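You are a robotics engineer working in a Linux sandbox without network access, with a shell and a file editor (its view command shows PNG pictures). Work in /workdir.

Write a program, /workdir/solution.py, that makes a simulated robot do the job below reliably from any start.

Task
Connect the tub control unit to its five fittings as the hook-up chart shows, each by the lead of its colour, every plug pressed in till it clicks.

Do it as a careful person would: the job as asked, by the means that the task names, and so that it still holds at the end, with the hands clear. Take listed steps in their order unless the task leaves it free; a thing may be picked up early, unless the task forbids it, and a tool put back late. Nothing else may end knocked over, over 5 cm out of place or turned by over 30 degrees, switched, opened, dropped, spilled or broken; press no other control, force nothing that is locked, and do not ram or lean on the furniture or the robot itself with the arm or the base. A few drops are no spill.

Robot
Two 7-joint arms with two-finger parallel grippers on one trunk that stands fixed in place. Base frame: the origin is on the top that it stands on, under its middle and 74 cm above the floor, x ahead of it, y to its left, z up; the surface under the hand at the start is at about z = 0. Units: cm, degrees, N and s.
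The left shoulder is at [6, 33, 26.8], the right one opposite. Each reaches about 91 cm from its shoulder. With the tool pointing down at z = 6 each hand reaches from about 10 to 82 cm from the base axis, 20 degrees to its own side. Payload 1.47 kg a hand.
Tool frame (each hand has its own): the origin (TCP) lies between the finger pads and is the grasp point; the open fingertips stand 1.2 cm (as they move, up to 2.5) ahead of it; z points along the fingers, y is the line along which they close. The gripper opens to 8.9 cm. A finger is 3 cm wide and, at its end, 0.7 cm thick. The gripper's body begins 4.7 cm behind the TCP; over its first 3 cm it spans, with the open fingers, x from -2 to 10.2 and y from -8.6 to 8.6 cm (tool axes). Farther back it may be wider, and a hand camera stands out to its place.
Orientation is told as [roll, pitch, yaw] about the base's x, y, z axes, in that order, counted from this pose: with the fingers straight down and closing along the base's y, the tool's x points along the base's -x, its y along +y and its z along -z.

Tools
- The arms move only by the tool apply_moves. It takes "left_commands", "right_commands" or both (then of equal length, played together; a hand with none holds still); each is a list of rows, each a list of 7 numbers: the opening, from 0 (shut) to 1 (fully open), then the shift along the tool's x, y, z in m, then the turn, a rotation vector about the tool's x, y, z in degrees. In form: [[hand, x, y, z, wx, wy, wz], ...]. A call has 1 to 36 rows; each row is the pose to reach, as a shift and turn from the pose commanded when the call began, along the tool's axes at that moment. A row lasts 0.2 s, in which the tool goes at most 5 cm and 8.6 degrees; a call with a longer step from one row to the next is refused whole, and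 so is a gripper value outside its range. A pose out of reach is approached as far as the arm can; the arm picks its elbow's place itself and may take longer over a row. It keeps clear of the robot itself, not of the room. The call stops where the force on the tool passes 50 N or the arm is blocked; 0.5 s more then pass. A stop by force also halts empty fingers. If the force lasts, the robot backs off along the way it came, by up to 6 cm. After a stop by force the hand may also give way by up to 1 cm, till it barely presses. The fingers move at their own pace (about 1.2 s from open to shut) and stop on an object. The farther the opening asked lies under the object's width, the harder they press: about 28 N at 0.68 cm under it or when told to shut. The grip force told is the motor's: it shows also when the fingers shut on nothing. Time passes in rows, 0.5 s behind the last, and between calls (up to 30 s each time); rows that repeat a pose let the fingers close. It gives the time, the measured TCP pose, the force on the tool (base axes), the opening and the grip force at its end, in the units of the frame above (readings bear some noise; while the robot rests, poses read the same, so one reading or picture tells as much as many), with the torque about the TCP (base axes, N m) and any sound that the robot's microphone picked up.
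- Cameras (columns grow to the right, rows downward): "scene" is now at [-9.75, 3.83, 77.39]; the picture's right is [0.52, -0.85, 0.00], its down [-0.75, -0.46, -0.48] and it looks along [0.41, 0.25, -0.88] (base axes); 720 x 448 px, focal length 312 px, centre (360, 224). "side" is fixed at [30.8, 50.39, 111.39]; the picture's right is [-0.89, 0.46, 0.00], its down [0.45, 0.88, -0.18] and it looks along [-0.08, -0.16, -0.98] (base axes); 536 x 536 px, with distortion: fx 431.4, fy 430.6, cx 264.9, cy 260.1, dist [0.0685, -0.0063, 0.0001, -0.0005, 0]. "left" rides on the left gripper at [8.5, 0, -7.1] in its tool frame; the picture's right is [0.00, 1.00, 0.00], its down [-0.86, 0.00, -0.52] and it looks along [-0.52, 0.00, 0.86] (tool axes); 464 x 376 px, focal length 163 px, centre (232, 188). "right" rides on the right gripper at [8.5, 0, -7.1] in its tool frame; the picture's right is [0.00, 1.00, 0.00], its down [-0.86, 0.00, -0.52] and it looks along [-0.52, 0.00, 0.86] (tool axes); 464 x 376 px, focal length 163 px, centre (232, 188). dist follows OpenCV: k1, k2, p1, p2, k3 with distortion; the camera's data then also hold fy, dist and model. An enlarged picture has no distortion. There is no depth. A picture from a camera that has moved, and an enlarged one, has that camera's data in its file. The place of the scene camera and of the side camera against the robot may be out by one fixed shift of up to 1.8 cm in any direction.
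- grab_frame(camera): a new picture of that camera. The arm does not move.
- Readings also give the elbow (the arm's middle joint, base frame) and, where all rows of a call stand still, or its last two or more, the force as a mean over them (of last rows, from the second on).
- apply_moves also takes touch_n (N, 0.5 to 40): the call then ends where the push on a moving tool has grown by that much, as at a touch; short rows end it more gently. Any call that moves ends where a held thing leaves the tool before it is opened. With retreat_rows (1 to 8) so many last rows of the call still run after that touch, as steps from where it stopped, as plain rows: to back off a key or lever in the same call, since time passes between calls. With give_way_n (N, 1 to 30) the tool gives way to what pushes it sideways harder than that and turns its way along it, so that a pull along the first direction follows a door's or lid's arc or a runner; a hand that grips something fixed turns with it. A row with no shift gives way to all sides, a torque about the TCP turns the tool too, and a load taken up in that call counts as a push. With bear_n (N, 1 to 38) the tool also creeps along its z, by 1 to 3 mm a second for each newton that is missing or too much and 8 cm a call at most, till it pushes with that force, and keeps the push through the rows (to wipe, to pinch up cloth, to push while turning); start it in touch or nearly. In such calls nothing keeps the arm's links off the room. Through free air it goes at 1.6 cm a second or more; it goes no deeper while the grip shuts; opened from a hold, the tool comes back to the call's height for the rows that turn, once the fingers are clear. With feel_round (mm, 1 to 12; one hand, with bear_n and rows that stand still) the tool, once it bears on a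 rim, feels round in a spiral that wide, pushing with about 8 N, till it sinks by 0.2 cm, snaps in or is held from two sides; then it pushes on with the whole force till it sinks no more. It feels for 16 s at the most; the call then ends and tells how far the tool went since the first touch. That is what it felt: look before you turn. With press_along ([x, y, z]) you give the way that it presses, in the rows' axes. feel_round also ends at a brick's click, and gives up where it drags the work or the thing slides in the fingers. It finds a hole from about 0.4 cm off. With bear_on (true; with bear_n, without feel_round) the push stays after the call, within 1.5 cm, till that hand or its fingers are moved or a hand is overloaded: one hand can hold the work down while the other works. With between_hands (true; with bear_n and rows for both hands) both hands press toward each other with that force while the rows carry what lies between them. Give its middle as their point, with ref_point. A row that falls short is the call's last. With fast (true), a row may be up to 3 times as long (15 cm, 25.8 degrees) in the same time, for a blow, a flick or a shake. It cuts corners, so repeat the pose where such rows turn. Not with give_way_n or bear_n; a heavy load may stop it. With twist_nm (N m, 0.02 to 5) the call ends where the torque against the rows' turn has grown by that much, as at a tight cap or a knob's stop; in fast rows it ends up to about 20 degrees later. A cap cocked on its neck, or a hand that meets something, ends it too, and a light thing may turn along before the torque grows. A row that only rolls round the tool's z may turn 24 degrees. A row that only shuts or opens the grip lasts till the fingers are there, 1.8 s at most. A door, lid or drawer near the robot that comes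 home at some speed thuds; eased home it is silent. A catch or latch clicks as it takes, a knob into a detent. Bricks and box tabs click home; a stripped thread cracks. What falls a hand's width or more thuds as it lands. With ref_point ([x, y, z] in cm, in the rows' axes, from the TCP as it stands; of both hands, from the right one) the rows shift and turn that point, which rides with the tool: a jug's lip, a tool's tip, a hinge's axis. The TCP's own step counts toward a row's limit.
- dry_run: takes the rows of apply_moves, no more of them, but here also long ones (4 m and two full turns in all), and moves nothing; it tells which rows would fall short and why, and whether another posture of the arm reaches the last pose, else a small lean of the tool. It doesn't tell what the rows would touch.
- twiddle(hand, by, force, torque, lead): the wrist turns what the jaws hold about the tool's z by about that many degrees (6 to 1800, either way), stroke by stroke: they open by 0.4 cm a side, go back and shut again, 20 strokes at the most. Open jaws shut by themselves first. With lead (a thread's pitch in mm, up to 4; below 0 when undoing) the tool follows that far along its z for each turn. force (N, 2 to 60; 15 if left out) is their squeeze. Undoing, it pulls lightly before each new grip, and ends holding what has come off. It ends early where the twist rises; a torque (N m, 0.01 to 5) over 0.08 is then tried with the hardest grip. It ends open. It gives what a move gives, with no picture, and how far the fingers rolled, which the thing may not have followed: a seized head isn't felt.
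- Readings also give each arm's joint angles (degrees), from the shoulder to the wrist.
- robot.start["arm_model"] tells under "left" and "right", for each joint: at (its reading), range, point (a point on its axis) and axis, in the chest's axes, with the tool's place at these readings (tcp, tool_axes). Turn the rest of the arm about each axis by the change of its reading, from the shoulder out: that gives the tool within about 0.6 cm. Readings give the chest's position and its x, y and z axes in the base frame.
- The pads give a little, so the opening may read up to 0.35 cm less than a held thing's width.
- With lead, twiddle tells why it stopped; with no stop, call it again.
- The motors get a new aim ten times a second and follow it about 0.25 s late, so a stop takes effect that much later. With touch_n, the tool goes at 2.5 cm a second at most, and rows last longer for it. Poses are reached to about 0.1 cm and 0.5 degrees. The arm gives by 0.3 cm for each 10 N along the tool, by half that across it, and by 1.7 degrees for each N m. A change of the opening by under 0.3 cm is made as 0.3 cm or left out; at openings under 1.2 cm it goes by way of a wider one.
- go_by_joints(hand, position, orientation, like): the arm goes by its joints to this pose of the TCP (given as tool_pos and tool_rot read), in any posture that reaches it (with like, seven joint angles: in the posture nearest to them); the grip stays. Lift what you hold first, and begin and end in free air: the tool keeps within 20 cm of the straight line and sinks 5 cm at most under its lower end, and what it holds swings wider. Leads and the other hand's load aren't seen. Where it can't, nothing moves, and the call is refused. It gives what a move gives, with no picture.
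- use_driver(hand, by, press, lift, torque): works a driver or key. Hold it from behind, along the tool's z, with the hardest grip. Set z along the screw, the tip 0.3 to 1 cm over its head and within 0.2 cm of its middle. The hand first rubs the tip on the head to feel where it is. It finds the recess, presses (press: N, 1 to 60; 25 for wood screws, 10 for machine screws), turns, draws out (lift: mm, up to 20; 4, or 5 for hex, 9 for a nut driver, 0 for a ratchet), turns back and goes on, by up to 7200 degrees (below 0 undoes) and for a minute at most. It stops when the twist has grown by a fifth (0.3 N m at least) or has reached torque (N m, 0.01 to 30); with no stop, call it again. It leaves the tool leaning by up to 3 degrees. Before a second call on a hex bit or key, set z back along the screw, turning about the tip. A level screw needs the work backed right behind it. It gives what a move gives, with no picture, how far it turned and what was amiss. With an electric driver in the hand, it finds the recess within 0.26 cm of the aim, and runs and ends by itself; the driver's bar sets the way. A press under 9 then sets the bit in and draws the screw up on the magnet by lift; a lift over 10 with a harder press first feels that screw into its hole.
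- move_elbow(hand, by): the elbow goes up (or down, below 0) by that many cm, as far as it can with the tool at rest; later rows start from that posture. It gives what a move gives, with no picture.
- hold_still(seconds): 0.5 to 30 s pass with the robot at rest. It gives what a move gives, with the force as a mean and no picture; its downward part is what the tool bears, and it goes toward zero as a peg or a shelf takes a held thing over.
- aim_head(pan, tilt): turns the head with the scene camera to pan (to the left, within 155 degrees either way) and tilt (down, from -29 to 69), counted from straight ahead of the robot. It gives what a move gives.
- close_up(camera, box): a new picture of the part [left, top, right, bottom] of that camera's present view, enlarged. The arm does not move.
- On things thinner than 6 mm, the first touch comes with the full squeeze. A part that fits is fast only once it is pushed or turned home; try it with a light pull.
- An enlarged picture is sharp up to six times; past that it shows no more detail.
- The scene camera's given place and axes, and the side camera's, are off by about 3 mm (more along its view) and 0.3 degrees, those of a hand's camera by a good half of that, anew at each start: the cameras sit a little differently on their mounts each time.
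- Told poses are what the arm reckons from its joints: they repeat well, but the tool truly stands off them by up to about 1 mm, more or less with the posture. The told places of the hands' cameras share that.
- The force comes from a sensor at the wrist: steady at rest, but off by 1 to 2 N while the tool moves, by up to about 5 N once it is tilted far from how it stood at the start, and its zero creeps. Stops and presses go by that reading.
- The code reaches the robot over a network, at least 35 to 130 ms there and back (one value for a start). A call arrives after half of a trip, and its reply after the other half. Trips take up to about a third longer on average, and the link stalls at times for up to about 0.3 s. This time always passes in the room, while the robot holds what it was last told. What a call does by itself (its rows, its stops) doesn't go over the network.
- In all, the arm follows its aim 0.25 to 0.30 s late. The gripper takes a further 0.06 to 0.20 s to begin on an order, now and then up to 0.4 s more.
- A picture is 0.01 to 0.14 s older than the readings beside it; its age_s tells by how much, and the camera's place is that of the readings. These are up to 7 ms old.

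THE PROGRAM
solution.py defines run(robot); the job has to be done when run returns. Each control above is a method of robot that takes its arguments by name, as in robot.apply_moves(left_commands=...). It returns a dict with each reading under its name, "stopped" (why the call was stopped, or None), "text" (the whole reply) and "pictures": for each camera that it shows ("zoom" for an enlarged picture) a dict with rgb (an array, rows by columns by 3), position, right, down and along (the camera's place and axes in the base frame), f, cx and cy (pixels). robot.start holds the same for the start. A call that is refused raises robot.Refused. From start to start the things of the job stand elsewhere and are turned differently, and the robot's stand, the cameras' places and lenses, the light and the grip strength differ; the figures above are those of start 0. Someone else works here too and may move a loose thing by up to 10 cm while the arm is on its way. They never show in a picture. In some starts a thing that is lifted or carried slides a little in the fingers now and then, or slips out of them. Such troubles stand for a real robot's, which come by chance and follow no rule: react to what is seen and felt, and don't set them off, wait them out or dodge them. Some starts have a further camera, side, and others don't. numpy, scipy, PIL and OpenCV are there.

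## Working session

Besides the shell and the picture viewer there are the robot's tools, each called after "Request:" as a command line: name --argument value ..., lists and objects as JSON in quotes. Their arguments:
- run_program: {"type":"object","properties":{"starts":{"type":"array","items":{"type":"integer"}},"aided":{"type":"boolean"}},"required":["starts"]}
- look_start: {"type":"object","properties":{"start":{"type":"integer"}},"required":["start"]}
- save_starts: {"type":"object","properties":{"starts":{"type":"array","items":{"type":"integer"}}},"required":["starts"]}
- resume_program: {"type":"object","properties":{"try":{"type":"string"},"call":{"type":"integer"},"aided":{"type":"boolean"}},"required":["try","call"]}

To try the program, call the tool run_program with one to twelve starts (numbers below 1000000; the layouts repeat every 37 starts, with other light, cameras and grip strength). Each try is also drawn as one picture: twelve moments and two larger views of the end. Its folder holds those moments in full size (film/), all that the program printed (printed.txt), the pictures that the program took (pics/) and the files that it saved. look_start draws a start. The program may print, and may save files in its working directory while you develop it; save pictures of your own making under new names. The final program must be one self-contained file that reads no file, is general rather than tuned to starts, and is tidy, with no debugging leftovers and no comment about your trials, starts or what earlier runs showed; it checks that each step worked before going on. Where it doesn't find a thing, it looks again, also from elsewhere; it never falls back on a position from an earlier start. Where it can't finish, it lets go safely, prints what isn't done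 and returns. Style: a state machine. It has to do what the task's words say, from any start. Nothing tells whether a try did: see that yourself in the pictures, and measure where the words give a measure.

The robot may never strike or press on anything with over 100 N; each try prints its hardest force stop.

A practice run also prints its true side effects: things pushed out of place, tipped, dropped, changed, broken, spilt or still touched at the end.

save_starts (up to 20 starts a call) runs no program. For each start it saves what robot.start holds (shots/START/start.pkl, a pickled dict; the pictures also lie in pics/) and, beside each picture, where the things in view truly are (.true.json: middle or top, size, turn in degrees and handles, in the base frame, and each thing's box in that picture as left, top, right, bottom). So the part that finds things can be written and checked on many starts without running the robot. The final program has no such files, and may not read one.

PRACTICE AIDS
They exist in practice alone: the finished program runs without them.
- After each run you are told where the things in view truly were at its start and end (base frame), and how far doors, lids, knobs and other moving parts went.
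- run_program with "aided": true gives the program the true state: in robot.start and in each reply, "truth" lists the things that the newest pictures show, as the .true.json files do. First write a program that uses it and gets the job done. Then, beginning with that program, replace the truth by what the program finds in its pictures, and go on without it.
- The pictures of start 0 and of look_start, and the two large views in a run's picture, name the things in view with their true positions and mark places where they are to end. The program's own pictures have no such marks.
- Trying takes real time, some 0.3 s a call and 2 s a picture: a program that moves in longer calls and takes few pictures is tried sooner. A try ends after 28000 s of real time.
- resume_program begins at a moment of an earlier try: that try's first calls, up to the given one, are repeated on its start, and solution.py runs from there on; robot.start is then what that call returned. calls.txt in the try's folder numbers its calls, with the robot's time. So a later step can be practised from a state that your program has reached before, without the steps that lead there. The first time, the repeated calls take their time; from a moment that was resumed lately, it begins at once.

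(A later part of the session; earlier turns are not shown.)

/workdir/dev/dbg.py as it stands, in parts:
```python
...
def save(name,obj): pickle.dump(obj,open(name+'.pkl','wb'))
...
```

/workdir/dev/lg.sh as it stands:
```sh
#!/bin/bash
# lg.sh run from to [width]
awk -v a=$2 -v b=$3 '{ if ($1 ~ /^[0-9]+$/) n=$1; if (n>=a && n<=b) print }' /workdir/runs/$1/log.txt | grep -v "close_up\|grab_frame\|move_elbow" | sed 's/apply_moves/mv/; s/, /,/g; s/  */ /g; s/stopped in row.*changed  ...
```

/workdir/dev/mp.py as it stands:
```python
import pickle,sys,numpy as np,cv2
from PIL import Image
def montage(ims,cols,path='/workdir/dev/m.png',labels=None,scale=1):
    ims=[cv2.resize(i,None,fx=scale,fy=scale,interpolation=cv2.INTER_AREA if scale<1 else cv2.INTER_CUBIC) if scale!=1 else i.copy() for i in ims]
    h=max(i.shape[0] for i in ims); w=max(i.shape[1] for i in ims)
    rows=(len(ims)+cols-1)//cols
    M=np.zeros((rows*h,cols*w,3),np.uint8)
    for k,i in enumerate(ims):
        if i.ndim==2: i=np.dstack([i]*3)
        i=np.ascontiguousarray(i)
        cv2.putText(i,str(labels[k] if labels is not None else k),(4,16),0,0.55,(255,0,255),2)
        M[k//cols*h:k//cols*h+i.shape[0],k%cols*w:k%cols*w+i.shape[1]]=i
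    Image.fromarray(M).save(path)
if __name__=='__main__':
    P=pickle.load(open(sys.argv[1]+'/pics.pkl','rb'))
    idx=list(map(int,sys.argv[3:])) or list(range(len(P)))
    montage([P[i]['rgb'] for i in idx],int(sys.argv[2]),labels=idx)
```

View /workdir/dev/m.png

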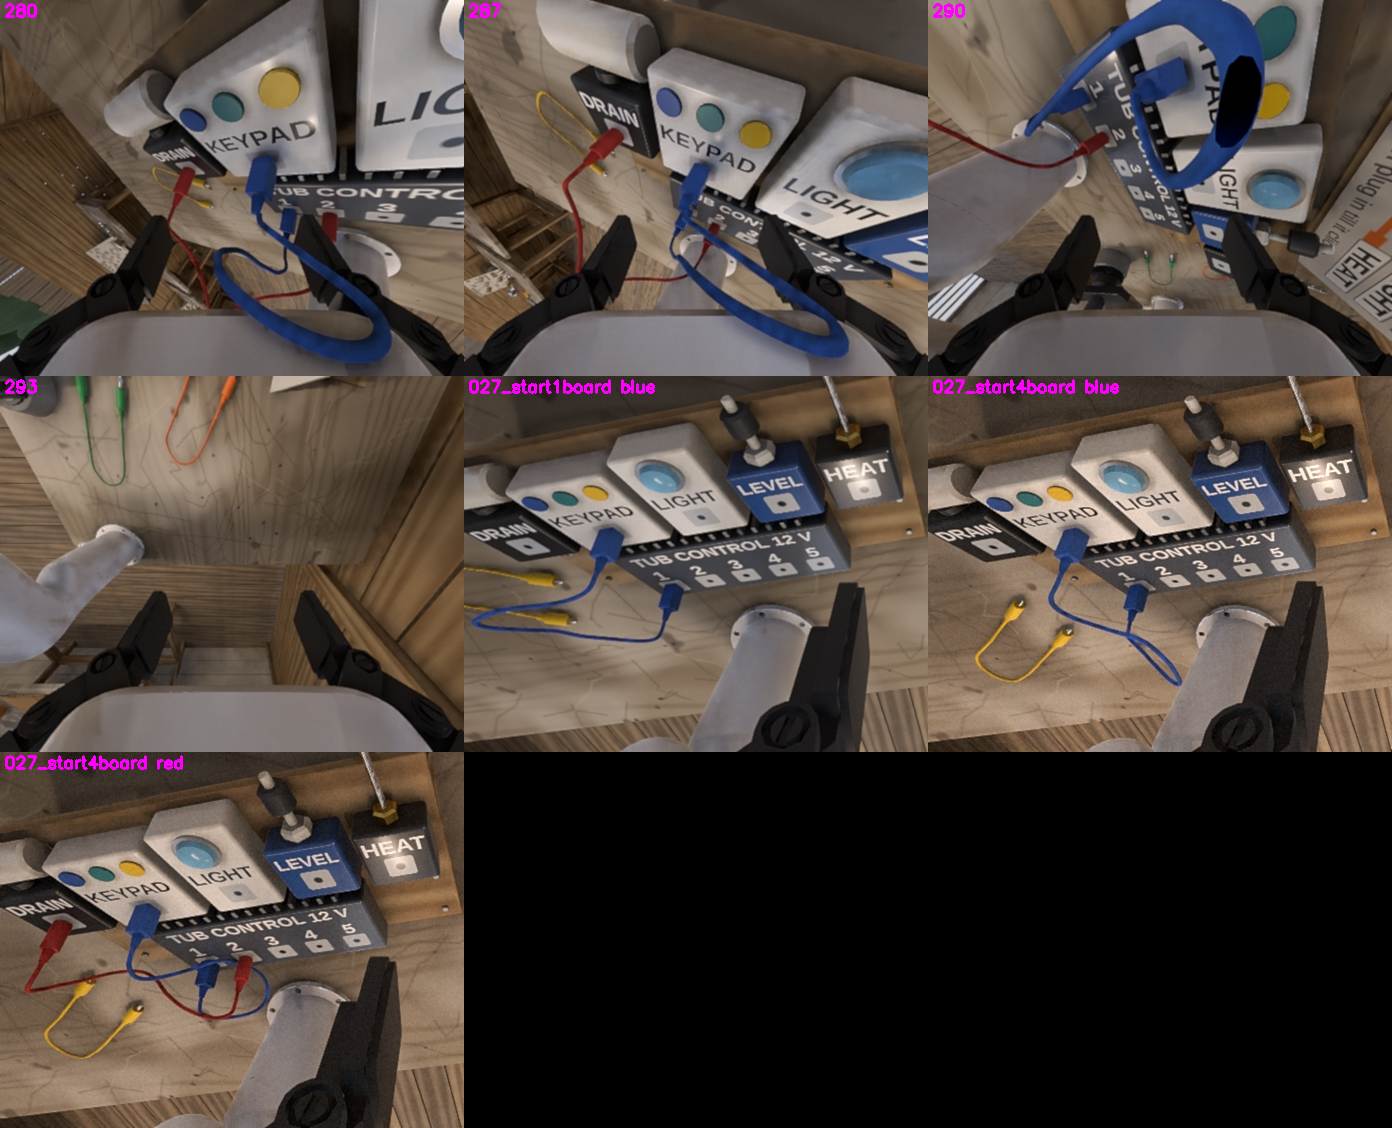

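```bash
cd /workdir; dev/lg.sh 027_start6 81 98 260 | grep -v "# fit"; for r in 026_start0 026_start1 026_start2 026_start4 026_start5 026_start6 027_start0 027_start6; do echo $r $(grep "# \[" runs/$r/log.txt | sed -n 3p) $(stat -c %y runs/$r/ck/0.pkl | cut -c12-19) $(stat -c %y runs/$r/log.txt | cut -c12-19); done; for r in 027_start0 027_start1 027_start4; do dev/lg.sh $r 86 112 150 | grep -v "# fit" | cut -c1-130; done | head -60
```

```text
 # [81 t136 r429] plug_port blue
82 mv t139.8 | l n12 p[34.57,5.12,29.43] F[-0.1,0.4,-0.3] w1.48 q[2,7,28,102,24,101,43] | r n12 p[36.3,-14.4,29.39] F[0.2,0.1,-0.3] w1.66 q[4,-14,4,126,36,90,55] 
85 mv t145.0 | l n13 p[34.55,36.97,29.45] F[0.2,0.5,-0.6] w1.48 q[-17,-3,6,110,3,112,4] | r n13 p[36.36,17.34,29.35] F[0.3,0.2,0.2] w1.66 q[24,15,25,98,37,64,87] 
88 mv t149.5 | l n9 p[18.86,38.78,15.94] F[-0.1,0.1,-0.6] w1.52 q[-18,-41,5,162,-4,85,-14] | r n9 p[28.88,19.28,22.38] F[0.1,0.0,-0.2] w1.66 q[29,11,29,115,45,45,87] 
 # SETBACK the plug has slid in the right hand
 # [89 t150 r484] recover blue
 # [89 t150 r484] let_hang blue
90 mv t152.5 | l n9 p[34.62,36.99,29.4] F[0.3,-0.0,-0.1] w1.48 q[-19,-3,8,111,3,112,4] | r n9 p[36.39,17.36,29.33] F[0.1,-0.1,-0.0] w1.66 q[24,15,25,98,37,64,87] 
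91 mv t155.8 | l n13 p[34.6,5.14,29.26] F[0.3,-0.3,-0.4] w1.48 q[2,7,28,102,24,101,43] | r n13 p[36.16,-14.47,29.5] F[0.1,-0.4,-0.0] w1.66 q[3,-14,4,126,36,90,55] 
92 mv t158.3 | l n25 p[35.45,6.99,30.26] F[0.1,0.2,-0.9] w1.52 q[1,5,26,102,22,102,44] | r n25 p[33.08,-32.53,33.9] F[0.0,0.0,0.2] w0.00 q[-7,-17,-12,119,21,110,39] heard: thud,thud stopped in row 9 (right hand): the held thing left the tool; the commanded pos
 # SETBACK stopped in row 9 (right hand): the held thing left the tool; the commanded pose is now the measured one
 # [92 t158 r525] recover blue
 # [92 t158 r525] take blue
93 go_by_joints t159.6 | r n0 p[37.99,-35.01,36.02] F[0.3,-0.1,-0.3] w0.00 q[-4,-30,0,123,0,87,16] 
94 mv t161.9 | r n2 p[37.99,-35.0,36.03] F[0.1,-0.1,-0.0] w8.88 q[-4,-30,0,123,0,87,16] 
95 mv t166.4 | l n24 p[40.51,-10.05,44.95] F[0.3,-0.1,-0.2] w1.52 q[53,41,26,20,-36,124,98] left: row 19 (row 19: the arm is stretched; short by 0.8 cm and 2.0 degrees)
96 hold_still t167.5 
 # SETBACK a pose was out of reach
 # [96 t168 r569] recover blue
 # [96 t168 r569] take blue
97 mv t169.0 | l n11 p[40.41,-10.17,45.03] F[0.2,-0.1,-0.4] w1.48 q[54,41,24,20,-36,124,98] left: row 4 (row 4: the arm is stretched; short by 0.4 cm and 1.0 degrees)
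98 hold_still t170.1 
 # SETBACK a pose was out of reach
 # [98 t170 r580] recover blue
026_start0 # [34 t52 r65] take blue 03:32:19 03:55:23
026_start1 # [34 t49 r60] take blue 03:32:19 03:49:34
026_start2 # [34 t48 r61] take blue 03:32:31 03:49:29
026_start4 # [34 t48 r60] take blue 03:32:18 03:44:51
026_start5 # [34 t49 r63] take blue 03:32:30 03:49:57
026_start6 # [34 t53 r65] take blue 03:32:19 03:59:02
027_start0 # [34 t51 r111] take blue 04:10:00 04:36:45
027_start6 # [34 t51 r111] take blue 04:10:00 04:19:40
 # [86 t140 r439] plug_port blue
87 mv t143.4 | l n12 p[34.51,5.18,29.37] F[-0.7,0.0,-0.5] w1.48 q[-13,8,43,103,23,100,45] | r n12 p[36.39,-14.47,29.37] F[-0.2,0.1
90 mv t148.6 | l n13 p[34.68,36.97,29.27] F[-0.5,0.3,-0.7] w1.48 q[-31,-3,20,111,4,112,3] | r n13 p[36.18,17.33,29.38] F[0.1,0.5,-
93 mv t153.0 | l n9 p[18.84,38.83,15.96] F[-0.6,0.0,-1.0] w1.52 q[-32,-43,18,162,2,85,-22] | r n9 p[28.88,19.22,22.42] F[-0.0,0.0,
96 mv t155.8 | l n6 p[18.81,38.74,10.74] F[0.0,-0.1,-0.8] w1.52 q[-28,-54,14,176,6,72,-24] 
97 mv t157.5 | l n5 p[18.77,38.85,10.43] F[-0.2,0.0,-0.5] w1.52 q[-28,-54,13,177,6,71,-25] 
98 mv t159.4 | l n9 p[19.35,38.79,9.58] F[1.4,2.1,-1.5] w1.52 q[-28,-50,15,176,6,67,-23] TOUCH
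99 hold_still t160.6 
100 mv t161.8 | l n3 p[19.38,38.81,9.53] F[-1.5,0.2,4.2] w1.52 q[-28,-50,15,176,6,67,-24] 
101 mv t163.1 | l n3 p[19.46,38.79,9.33] F[-1.5,1.4,3.0] w1.52 q[-28,-49,15,176,6,66,-23] 
102 mv t164.3 | l n3 p[19.52,38.8,9.23] F[-3.5,0.9,6.4] w1.52 q[-28,-48,15,176,6,66,-23] 
103 mv t165.6 | l n3 p[19.58,38.81,9.14] F[-5.7,1.3,8.9] w1.52 q[-28,-48,15,176,6,66,-23] 
104 mv t166.8 | l n3 p[19.7,38.8,8.89] F[-4.9,1.0,8.5] w1.52 q[-28,-47,15,176,6,64,-23] 
105 mv t168.1 | l n3 p[19.76,38.82,8.74] F[-4.5,-1.5,9.0] w1.52 q[-28,-46,15,176,6,64,-23] heard: snap
106 mv t169.3 | l n3 p[19.74,38.79,8.73] F[1.6,1.8,-1.0] w1.52 q[-28,-47,15,177,7,64,-23] 
107 mv t170.8 | l n2 p[19.71,38.78,8.7] F[-0.1,0.2,-0.5] w2.81 q[-28,-47,15,177,7,64,-23] 
108 mv t172.8 | l n7 p[22.7,38.79,13.99] F[-0.4,-0.1,-0.4] w2.81 q[-28,-46,15,166,6,72,-22] 
109 mv t174.5 | l n5 p[25.58,38.76,25.32] F[-0.7,-0.1,0.2] w2.81 q[-32,-32,18,140,1,97,-19] 
110 mv t177.8 | l n13 p[29.99,57.97,37.97] F[-0.2,0.2,-0.2] w2.81 q[-54,-25,6,116,2,89,11] 
111 go_by_joints t180.2 | l n0 p[0.15,75.99,36.12] F[-0.3,-0.1,-0.4] w2.81 q[-94,-8,-4,104,0,84,-8] 
112 mv t183.1 | l n2 p[-0.03,76.0,36.01] F[-0.2,-0.2,-0.3] w8.88 q[-94,-8,-4,104,0,84,-8] 
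 # [112 t183 r591] plug_fitting blue
 # [86 t136 r444] plug_port blue
87 mv t139.9 | l n12 p[34.48,5.17,29.37] F[0.4,0.5,-0.2] w1.49 q[10,6,18,103,25,101,42] | r n12 p[36.33,-14.51,29.38] F[0.3,-0.1,-
90 mv t144.9 | l n13 p[34.52,36.98,29.54] F[0.4,0.4,-0.1] w1.49 q[-9,-3,-2,110,3,112,5] | r n13 p[36.44,17.37,29.34] F[0.4,0.2,-0.
93 mv t149.0 | l n9 p[18.87,38.89,15.8] F[0.4,0.3,-0.6] w1.51 q[-8,-41,-6,162,-9,86,-8] | r n9 p[28.81,19.42,22.39] F[0.3,-0.1,-0.
96 mv t151.6 | l n6 p[18.75,38.83,10.71] F[0.6,0.1,-0.4] w1.51 q[-10,-54,-9,176,-11,72,-10] 
97 mv t153.2 | l n5 p[18.81,38.86,10.35] F[0.5,0.1,-0.3] w1.51 q[-10,-54,-9,177,-12,71,-10] 
98 mv t154.8 | l n8 p[19.25,38.8,9.68] F[2.6,-0.5,0.0] w1.51 q[-10,-50,-9,176,-11,68,-10] TOUCH
99 hold_still t155.8 
100 mv t157.0 | l n3 p[19.28,38.8,9.66] F[-0.8,-0.8,5.6] w1.51 q[-10,-50,-9,176,-11,68,-10] 
101 mv t158.2 | l n3 p[19.37,38.81,9.6] F[-3.6,-0.2,7.7] w1.51 q[-10,-49,-9,176,-11,68,-9] 
102 mv t159.3 | l n3 p[19.45,38.83,9.37] F[-2.4,-0.2,6.7] w1.49 q[-10,-48,-9,176,-11,67,-9] 
103 mv t160.5 | l n3 p[19.51,38.8,9.3] F[-5.9,-0.9,12.2] w1.49 q[-10,-48,-9,176,-11,67,-9] 
104 mv t161.7 | l n3 p[19.56,38.8,9.2] F[-7.5,-0.9,15.1] w1.49 q[-10,-47,-9,176,-11,66,-9] 
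105 mv t162.8 | l n3 p[19.62,38.84,8.97] F[-6.9,-1.1,14.8] w1.49 q[-10,-47,-9,176,-12,65,-9] 
106 mv t164.0 | l n3 p[19.72,38.82,8.82] F[-7.0,-0.9,13.4] w1.49 q[-10,-46,-9,176,-12,65,-9] heard: snap
107 mv t165.2 | l n3 p[19.69,38.8,8.81] F[0.7,1.8,2.4] w1.49 q[-10,-47,-9,177,-12,65,-9] 
108 mv t166.6 | l n2 p[19.63,38.77,8.75] F[0.5,0.4,0.2] w2.81 q[-10,-47,-9,177,-12,65,-9] 
109 mv t168.6 | l n7 p[22.68,38.75,14.01] F[0.3,0.3,-0.0] w2.81 q[-7,-45,-7,166,-8,73,-8] 
110 mv t170.1 | l n5 p[25.48,38.76,25.29] F[0.1,0.1,0.3] w2.81 q[-5,-30,-4,140,-6,98,-8] 
111 mv t173.3 | l n13 p[29.98,57.95,38.09] F[0.4,0.4,0.2] w2.81 q[-25,-26,-16,115,-7,90,21] 
112 go_by_joints t175.4 | l n0 p[-0.03,75.99,36.04] F[0.5,0.1,-0.2] w2.81 q[-94,-8,-4,104,0,84,-8] 
 # [86 t138 r446] plug_port blue
87 mv t141.1 | l n12 p[34.54,5.19,29.33] F[-0.3,0.9,-0.4] w1.51 q[0,7,30,103,24,101,43] | r n12 p[36.41,-14.57,29.35] F[-0.0,-0.2,
90 mv t146.1 | l n13 p[34.44,36.98,29.36] F[0.1,1.1,-0.6] w1.51 q[-19,-3,8,111,3,112,4] | r n13 p[36.33,17.36,29.39] F[-0.1,-0.0,-
93 mv t150.3 | l n9 p[18.8,38.87,16.1] F[-0.2,0.6,-1.1] w1.51 q[-19,-41,6,162,-4,86,-15] | r n9 p[28.76,19.29,22.36] F[-0.2,-0.3,-
96 mv t153.1 | l n6 p[18.69,38.86,10.83] F[0.3,0.2,-0.5] w1.51 q[-19,-54,2,176,-3,72,-17] 
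97 mv t154.7 | l n5 p[18.83,38.75,10.48] F[-0.0,0.2,-0.1] w1.51 q[-19,-53,2,176,-3,71,-17] 
98 mv t156.4 | l n8 p[19.1,38.75,9.72] F[0.1,0.2,-0.3] w1.51 q[-19,-50,2,177,-3,68,-16] TOUCH
99 hold_still t157.4 
100 mv t158.6 | l n3 p[19.13,38.76,9.71] F[-2.7,-1.2,3.6] w1.51 q[-19,-50,2,176,-3,68,-16] 
101 mv t159.8 | l n3 p[19.27,38.77,9.5] F[-2.6,0.2,3.9] w1.51 q[-19,-49,2,177,-3,67,-16] 
102 mv t161.1 | l n3 p[19.32,38.76,9.4] F[-3.7,-1.3,6.5] w1.51 q[-19,-49,2,177,-3,66,-16] 
103 mv t162.3 | l n3 p[19.39,38.77,9.35] F[-7.6,0.1,11.8] w1.51 q[-19,-48,2,176,-3,66,-16] 
104 mv t163.5 | l n3 p[19.43,38.76,9.25] F[-8.9,0.6,14.3] w1.51 q[-19,-48,3,176,-3,66,-16] 
105 mv t164.7 | l n3 p[19.51,38.77,8.97] F[-7.9,0.5,13.1] w1.51 q[-19,-47,3,177,-3,65,-16] heard: snap
106 mv t165.9 | l n3 p[19.51,38.77,8.91] F[2.8,-1.2,-1.6] w1.51 q[-19,-48,2,177,-3,65,-16] 
107 mv t167.3 | l n2 p[19.36,38.79,8.98] F[0.5,0.0,-0.5] w2.81 q[-19,-48,2,177,-3,65,-16] 
108 mv t169.3 | l n7 p[22.4,38.74,14.26] F[-0.3,0.2,0.1] w2.81 q[-18,-46,3,167,-2,73,-15] 
```

```bash
cd /workdir; python3 dev/lay.py 6 0 1 2 3 4 5 6 7 8 9 10 11 12 13 14 15 16 17 18 19 20 21 22 23 24 25 26 27 28 29 30 31 32 33 34 35; python3 -c "
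from PIL import Image
im=Image.open('/workdir/dev/m.png'); print(im.size); im.resize((im.width*3//4,im.height*3//4),Image.LANCZOS).save('/workdir/dev/m1.png')"
```

```text
(1980, 1530)
```

View /workdir/dev/m1.png

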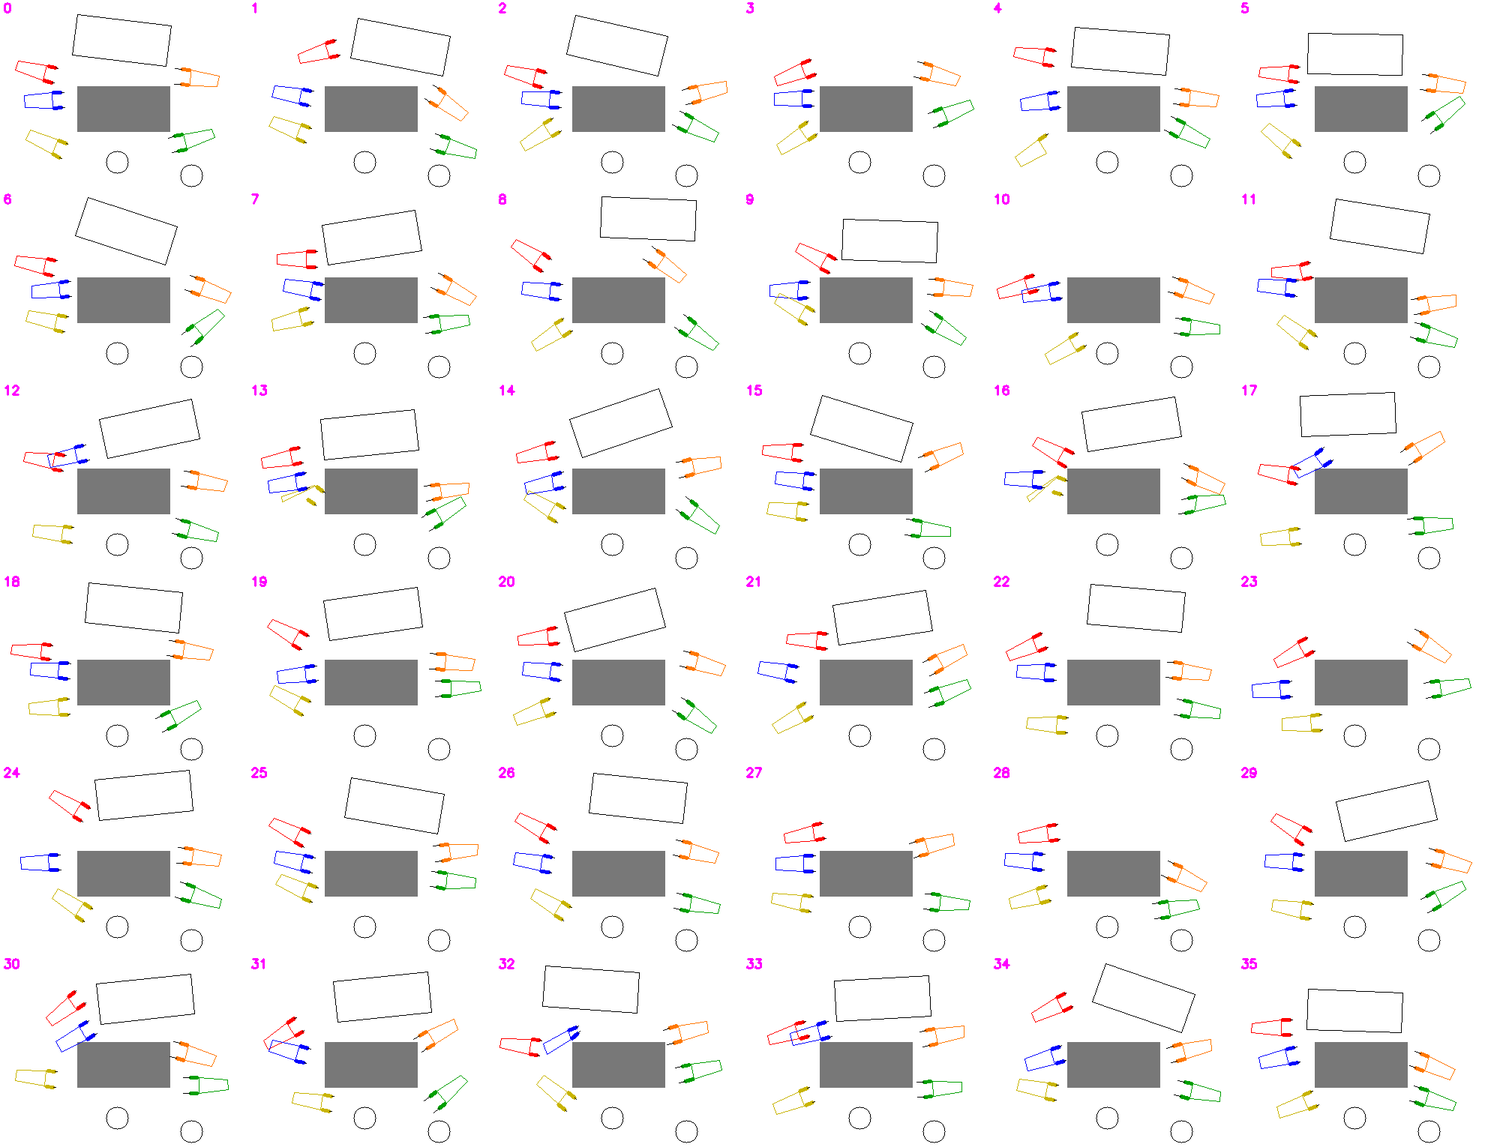

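```bash
cd /workdir; dev/lg.sh 027_start4 136 190 150 | grep -v "# fit" | sed 's/F\[[^]]*\]//g' | cut -c1-135; dev/lg.sh 027_start4 261 279 150 | grep -v "# fit" | sed 's/F\[[^]]*\]//g' | cut -c1-135
```

```text
 # [136 t214 r735] pick red
137 go_by_joints t216.7 | l n0 p[31.93,62.08,35.97]  w8.84 q[-47,-17,-1,113,0,84,42] 
138 go_by_joints t219.5 | r n0 p[31.98,2.04,36.0]  w2.81 q[51,-8,2,104,0,84,-37] 
139 mv t221.3 | r n2 p[31.98,2.05,35.99]  w8.87 q[51,-8,2,104,0,84,-37] 
141 dry_run every row is in reach
142 mv t225.1 | l n9 p[41.04,59.74,25.04]  w3.45 q[-42,-6,4,120,0,66,46] 
144 mv t227.2 | l n7 p[48.86,58.99,14.99]  w3.45 q[-37,11,6,117,-1,52,54] 
146 mv t229.3 | l n6 p[48.93,59.1,5.68]  w3.45 q[-36,21,5,121,-4,38,52] 
147 mv t231.5 | l n5 p[48.75,59.06,2.67]  w3.45 q[-38,24,7,122,-5,34,52] 
148 mv t233.5 | l n2 p[48.75,59.03,2.75]  w1.48 q[-38,24,7,122,-5,34,52] 
149 mv t239.5 | l n27 p[48.94,59.09,45.0]  w1.48 q[-36,12,6,65,-1,103,49] 
 # [149 t240 r800] take red
150 go_by_joints t241.3 | r n0 p[37.93,-35.06,36.01]  w8.87 q[-3,-30,0,123,0,87,16] 
151 mv t247.2 | l n26 p[34.62,34.97,53.84]  w1.48 q[-28,-34,11,97,10,104,-14] 
152 mv t253.4 | l n28 p[30.85,-13.81,46.39]  w1.48 q[-34,-16,83,83,16,81,1] 
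153 mv t256.0 | r n10 p[45.35,-22.11,30.6]  w8.87 q[2,17,5,84,15,115,26] 
158 mv t260.5 | r n16 p[33.18,-28.35,22.75]  w8.87 q[-11,-24,-6,144,30,84,47] 
163 mv t264.3 | r n11 p[38.63,-24.1,16.66]  w4.99 q[-2,6,0,124,25,87,35] 
164 mv t266.1 | r n6 p[35.94,-21.2,16.8]  w4.99 q[0,1,2,130,27,84,37] 
165 mv t267.9 | r n2 p[35.94,-21.2,16.79]  w1.48 q[0,1,2,130,27,84,37] 
 # [166 t268 r912] let_hang red
167 mv t273.4 | l n22 p[32.62,-5.22,24.52]  w1.48 q[-9,-27,59,132,31,48,-17] | r n22 p[40.46,-22.83,45.92]  w1.48 q[1
168 mv t275.2 | l n2 p[32.62,-5.22,24.53]  w5.05 q[-9,-27,59,132,31,48,-17] 
169 mv t276.8 | l n5 p[31.23,2.64,29.46]  w5.05 q[0,-41,40,138,34,62,-26] 
171 hold_still t288.6 
 # [171 t289 r1009] take red
172 mv t291.4 | l n11 p[32.64,-2.75,30.06]  w8.84 q[15,-28,30,136,37,49,47] 
173 mv t295.0 | l n15 p[34.09,-8.23,30.61]  w8.84 q[8,-21,37,132,56,44,106] 
178 mv t299.6 | l n16 p[42.92,-12.93,27.86]  w8.84 q[10,30,36,82,23,78,80] 
183 mv t302.7 | l n8 p[38.94,-14.69,17.65]  w5.05 q[4,24,43,113,46,44,59] 
184 mv t304.5 | l n6 p[36.59,-17.94,18.18]  w5.05 q[8,25,44,113,47,40,63] 
185 mv t306.3 | l n2 p[36.61,-18.03,18.15]  w1.48 q[8,25,44,113,47,40,63] 
 # [186 t306 r1071] plug_port red
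187 mv t309.7 | l n12 p[34.55,5.18,29.43]  w1.48 q[-7,7,37,102,23,100,44] | r n12 p[36.38,-14.54,29.36]  w1.48 q[2,-14
190 mv t314.6 | l n12 p[34.65,32.56,29.44]  w1.48 q[-23,-4,17,112,7,111,9] | r n12 p[36.28,13.01,29.32]  w1.48 q[20,9,
261 mv t422.6 | r n27 p[17.95,3.7,45.0]  w1.48 q[49,-12,19,92,4,102,5] 
 # [261 t423 r1521] take green
262 mv t429.2 | r n30 p[40.72,-22.83,49.23]  w1.48 q[21,-24,4,100,-14,94,58] 
263 mv t432.4 | l n13 p[35.82,21.98,38.0]  w8.87 q[-26,-37,30,119,18,94,60] 
264 mv t435.8 | l n14 p[34.13,-8.15,30.63]  w8.87 q[-22,-36,57,130,72,62,99] 
269 mv t440.3 | l n16 p[41.78,-12.98,26.8]  w8.87 q[-104,-36,123,82,65,99,59] 
274 mv t443.2 | l n7 p[37.88,-16.51,16.13]  w4.99 q[-92,-35,125,104,77,77,56] 
275 mv t445.0 | l n6 p[35.71,-19.7,16.29]  w4.99 q[-88,-36,125,103,79,74,60] 
276 mv t446.8 | l n2 p[35.71,-19.7,16.28]  w1.48 q[-88,-36,125,103,79,74,60] 
 # [277 t447 r1605] let_hang green
278 mv t452.4 | l n23 p[39.34,-14.35,42.59]  w1.48 q[-103,-46,114,27,36,118,88] | r n23 p[32.39,-33.04,25.39]  w1.48 
279 hold_still t453.5 
 # SETBACK a pose was out of reach
 # [279 t454 r1634] recover green
 # [279 t454 r1634] let_hang green
```

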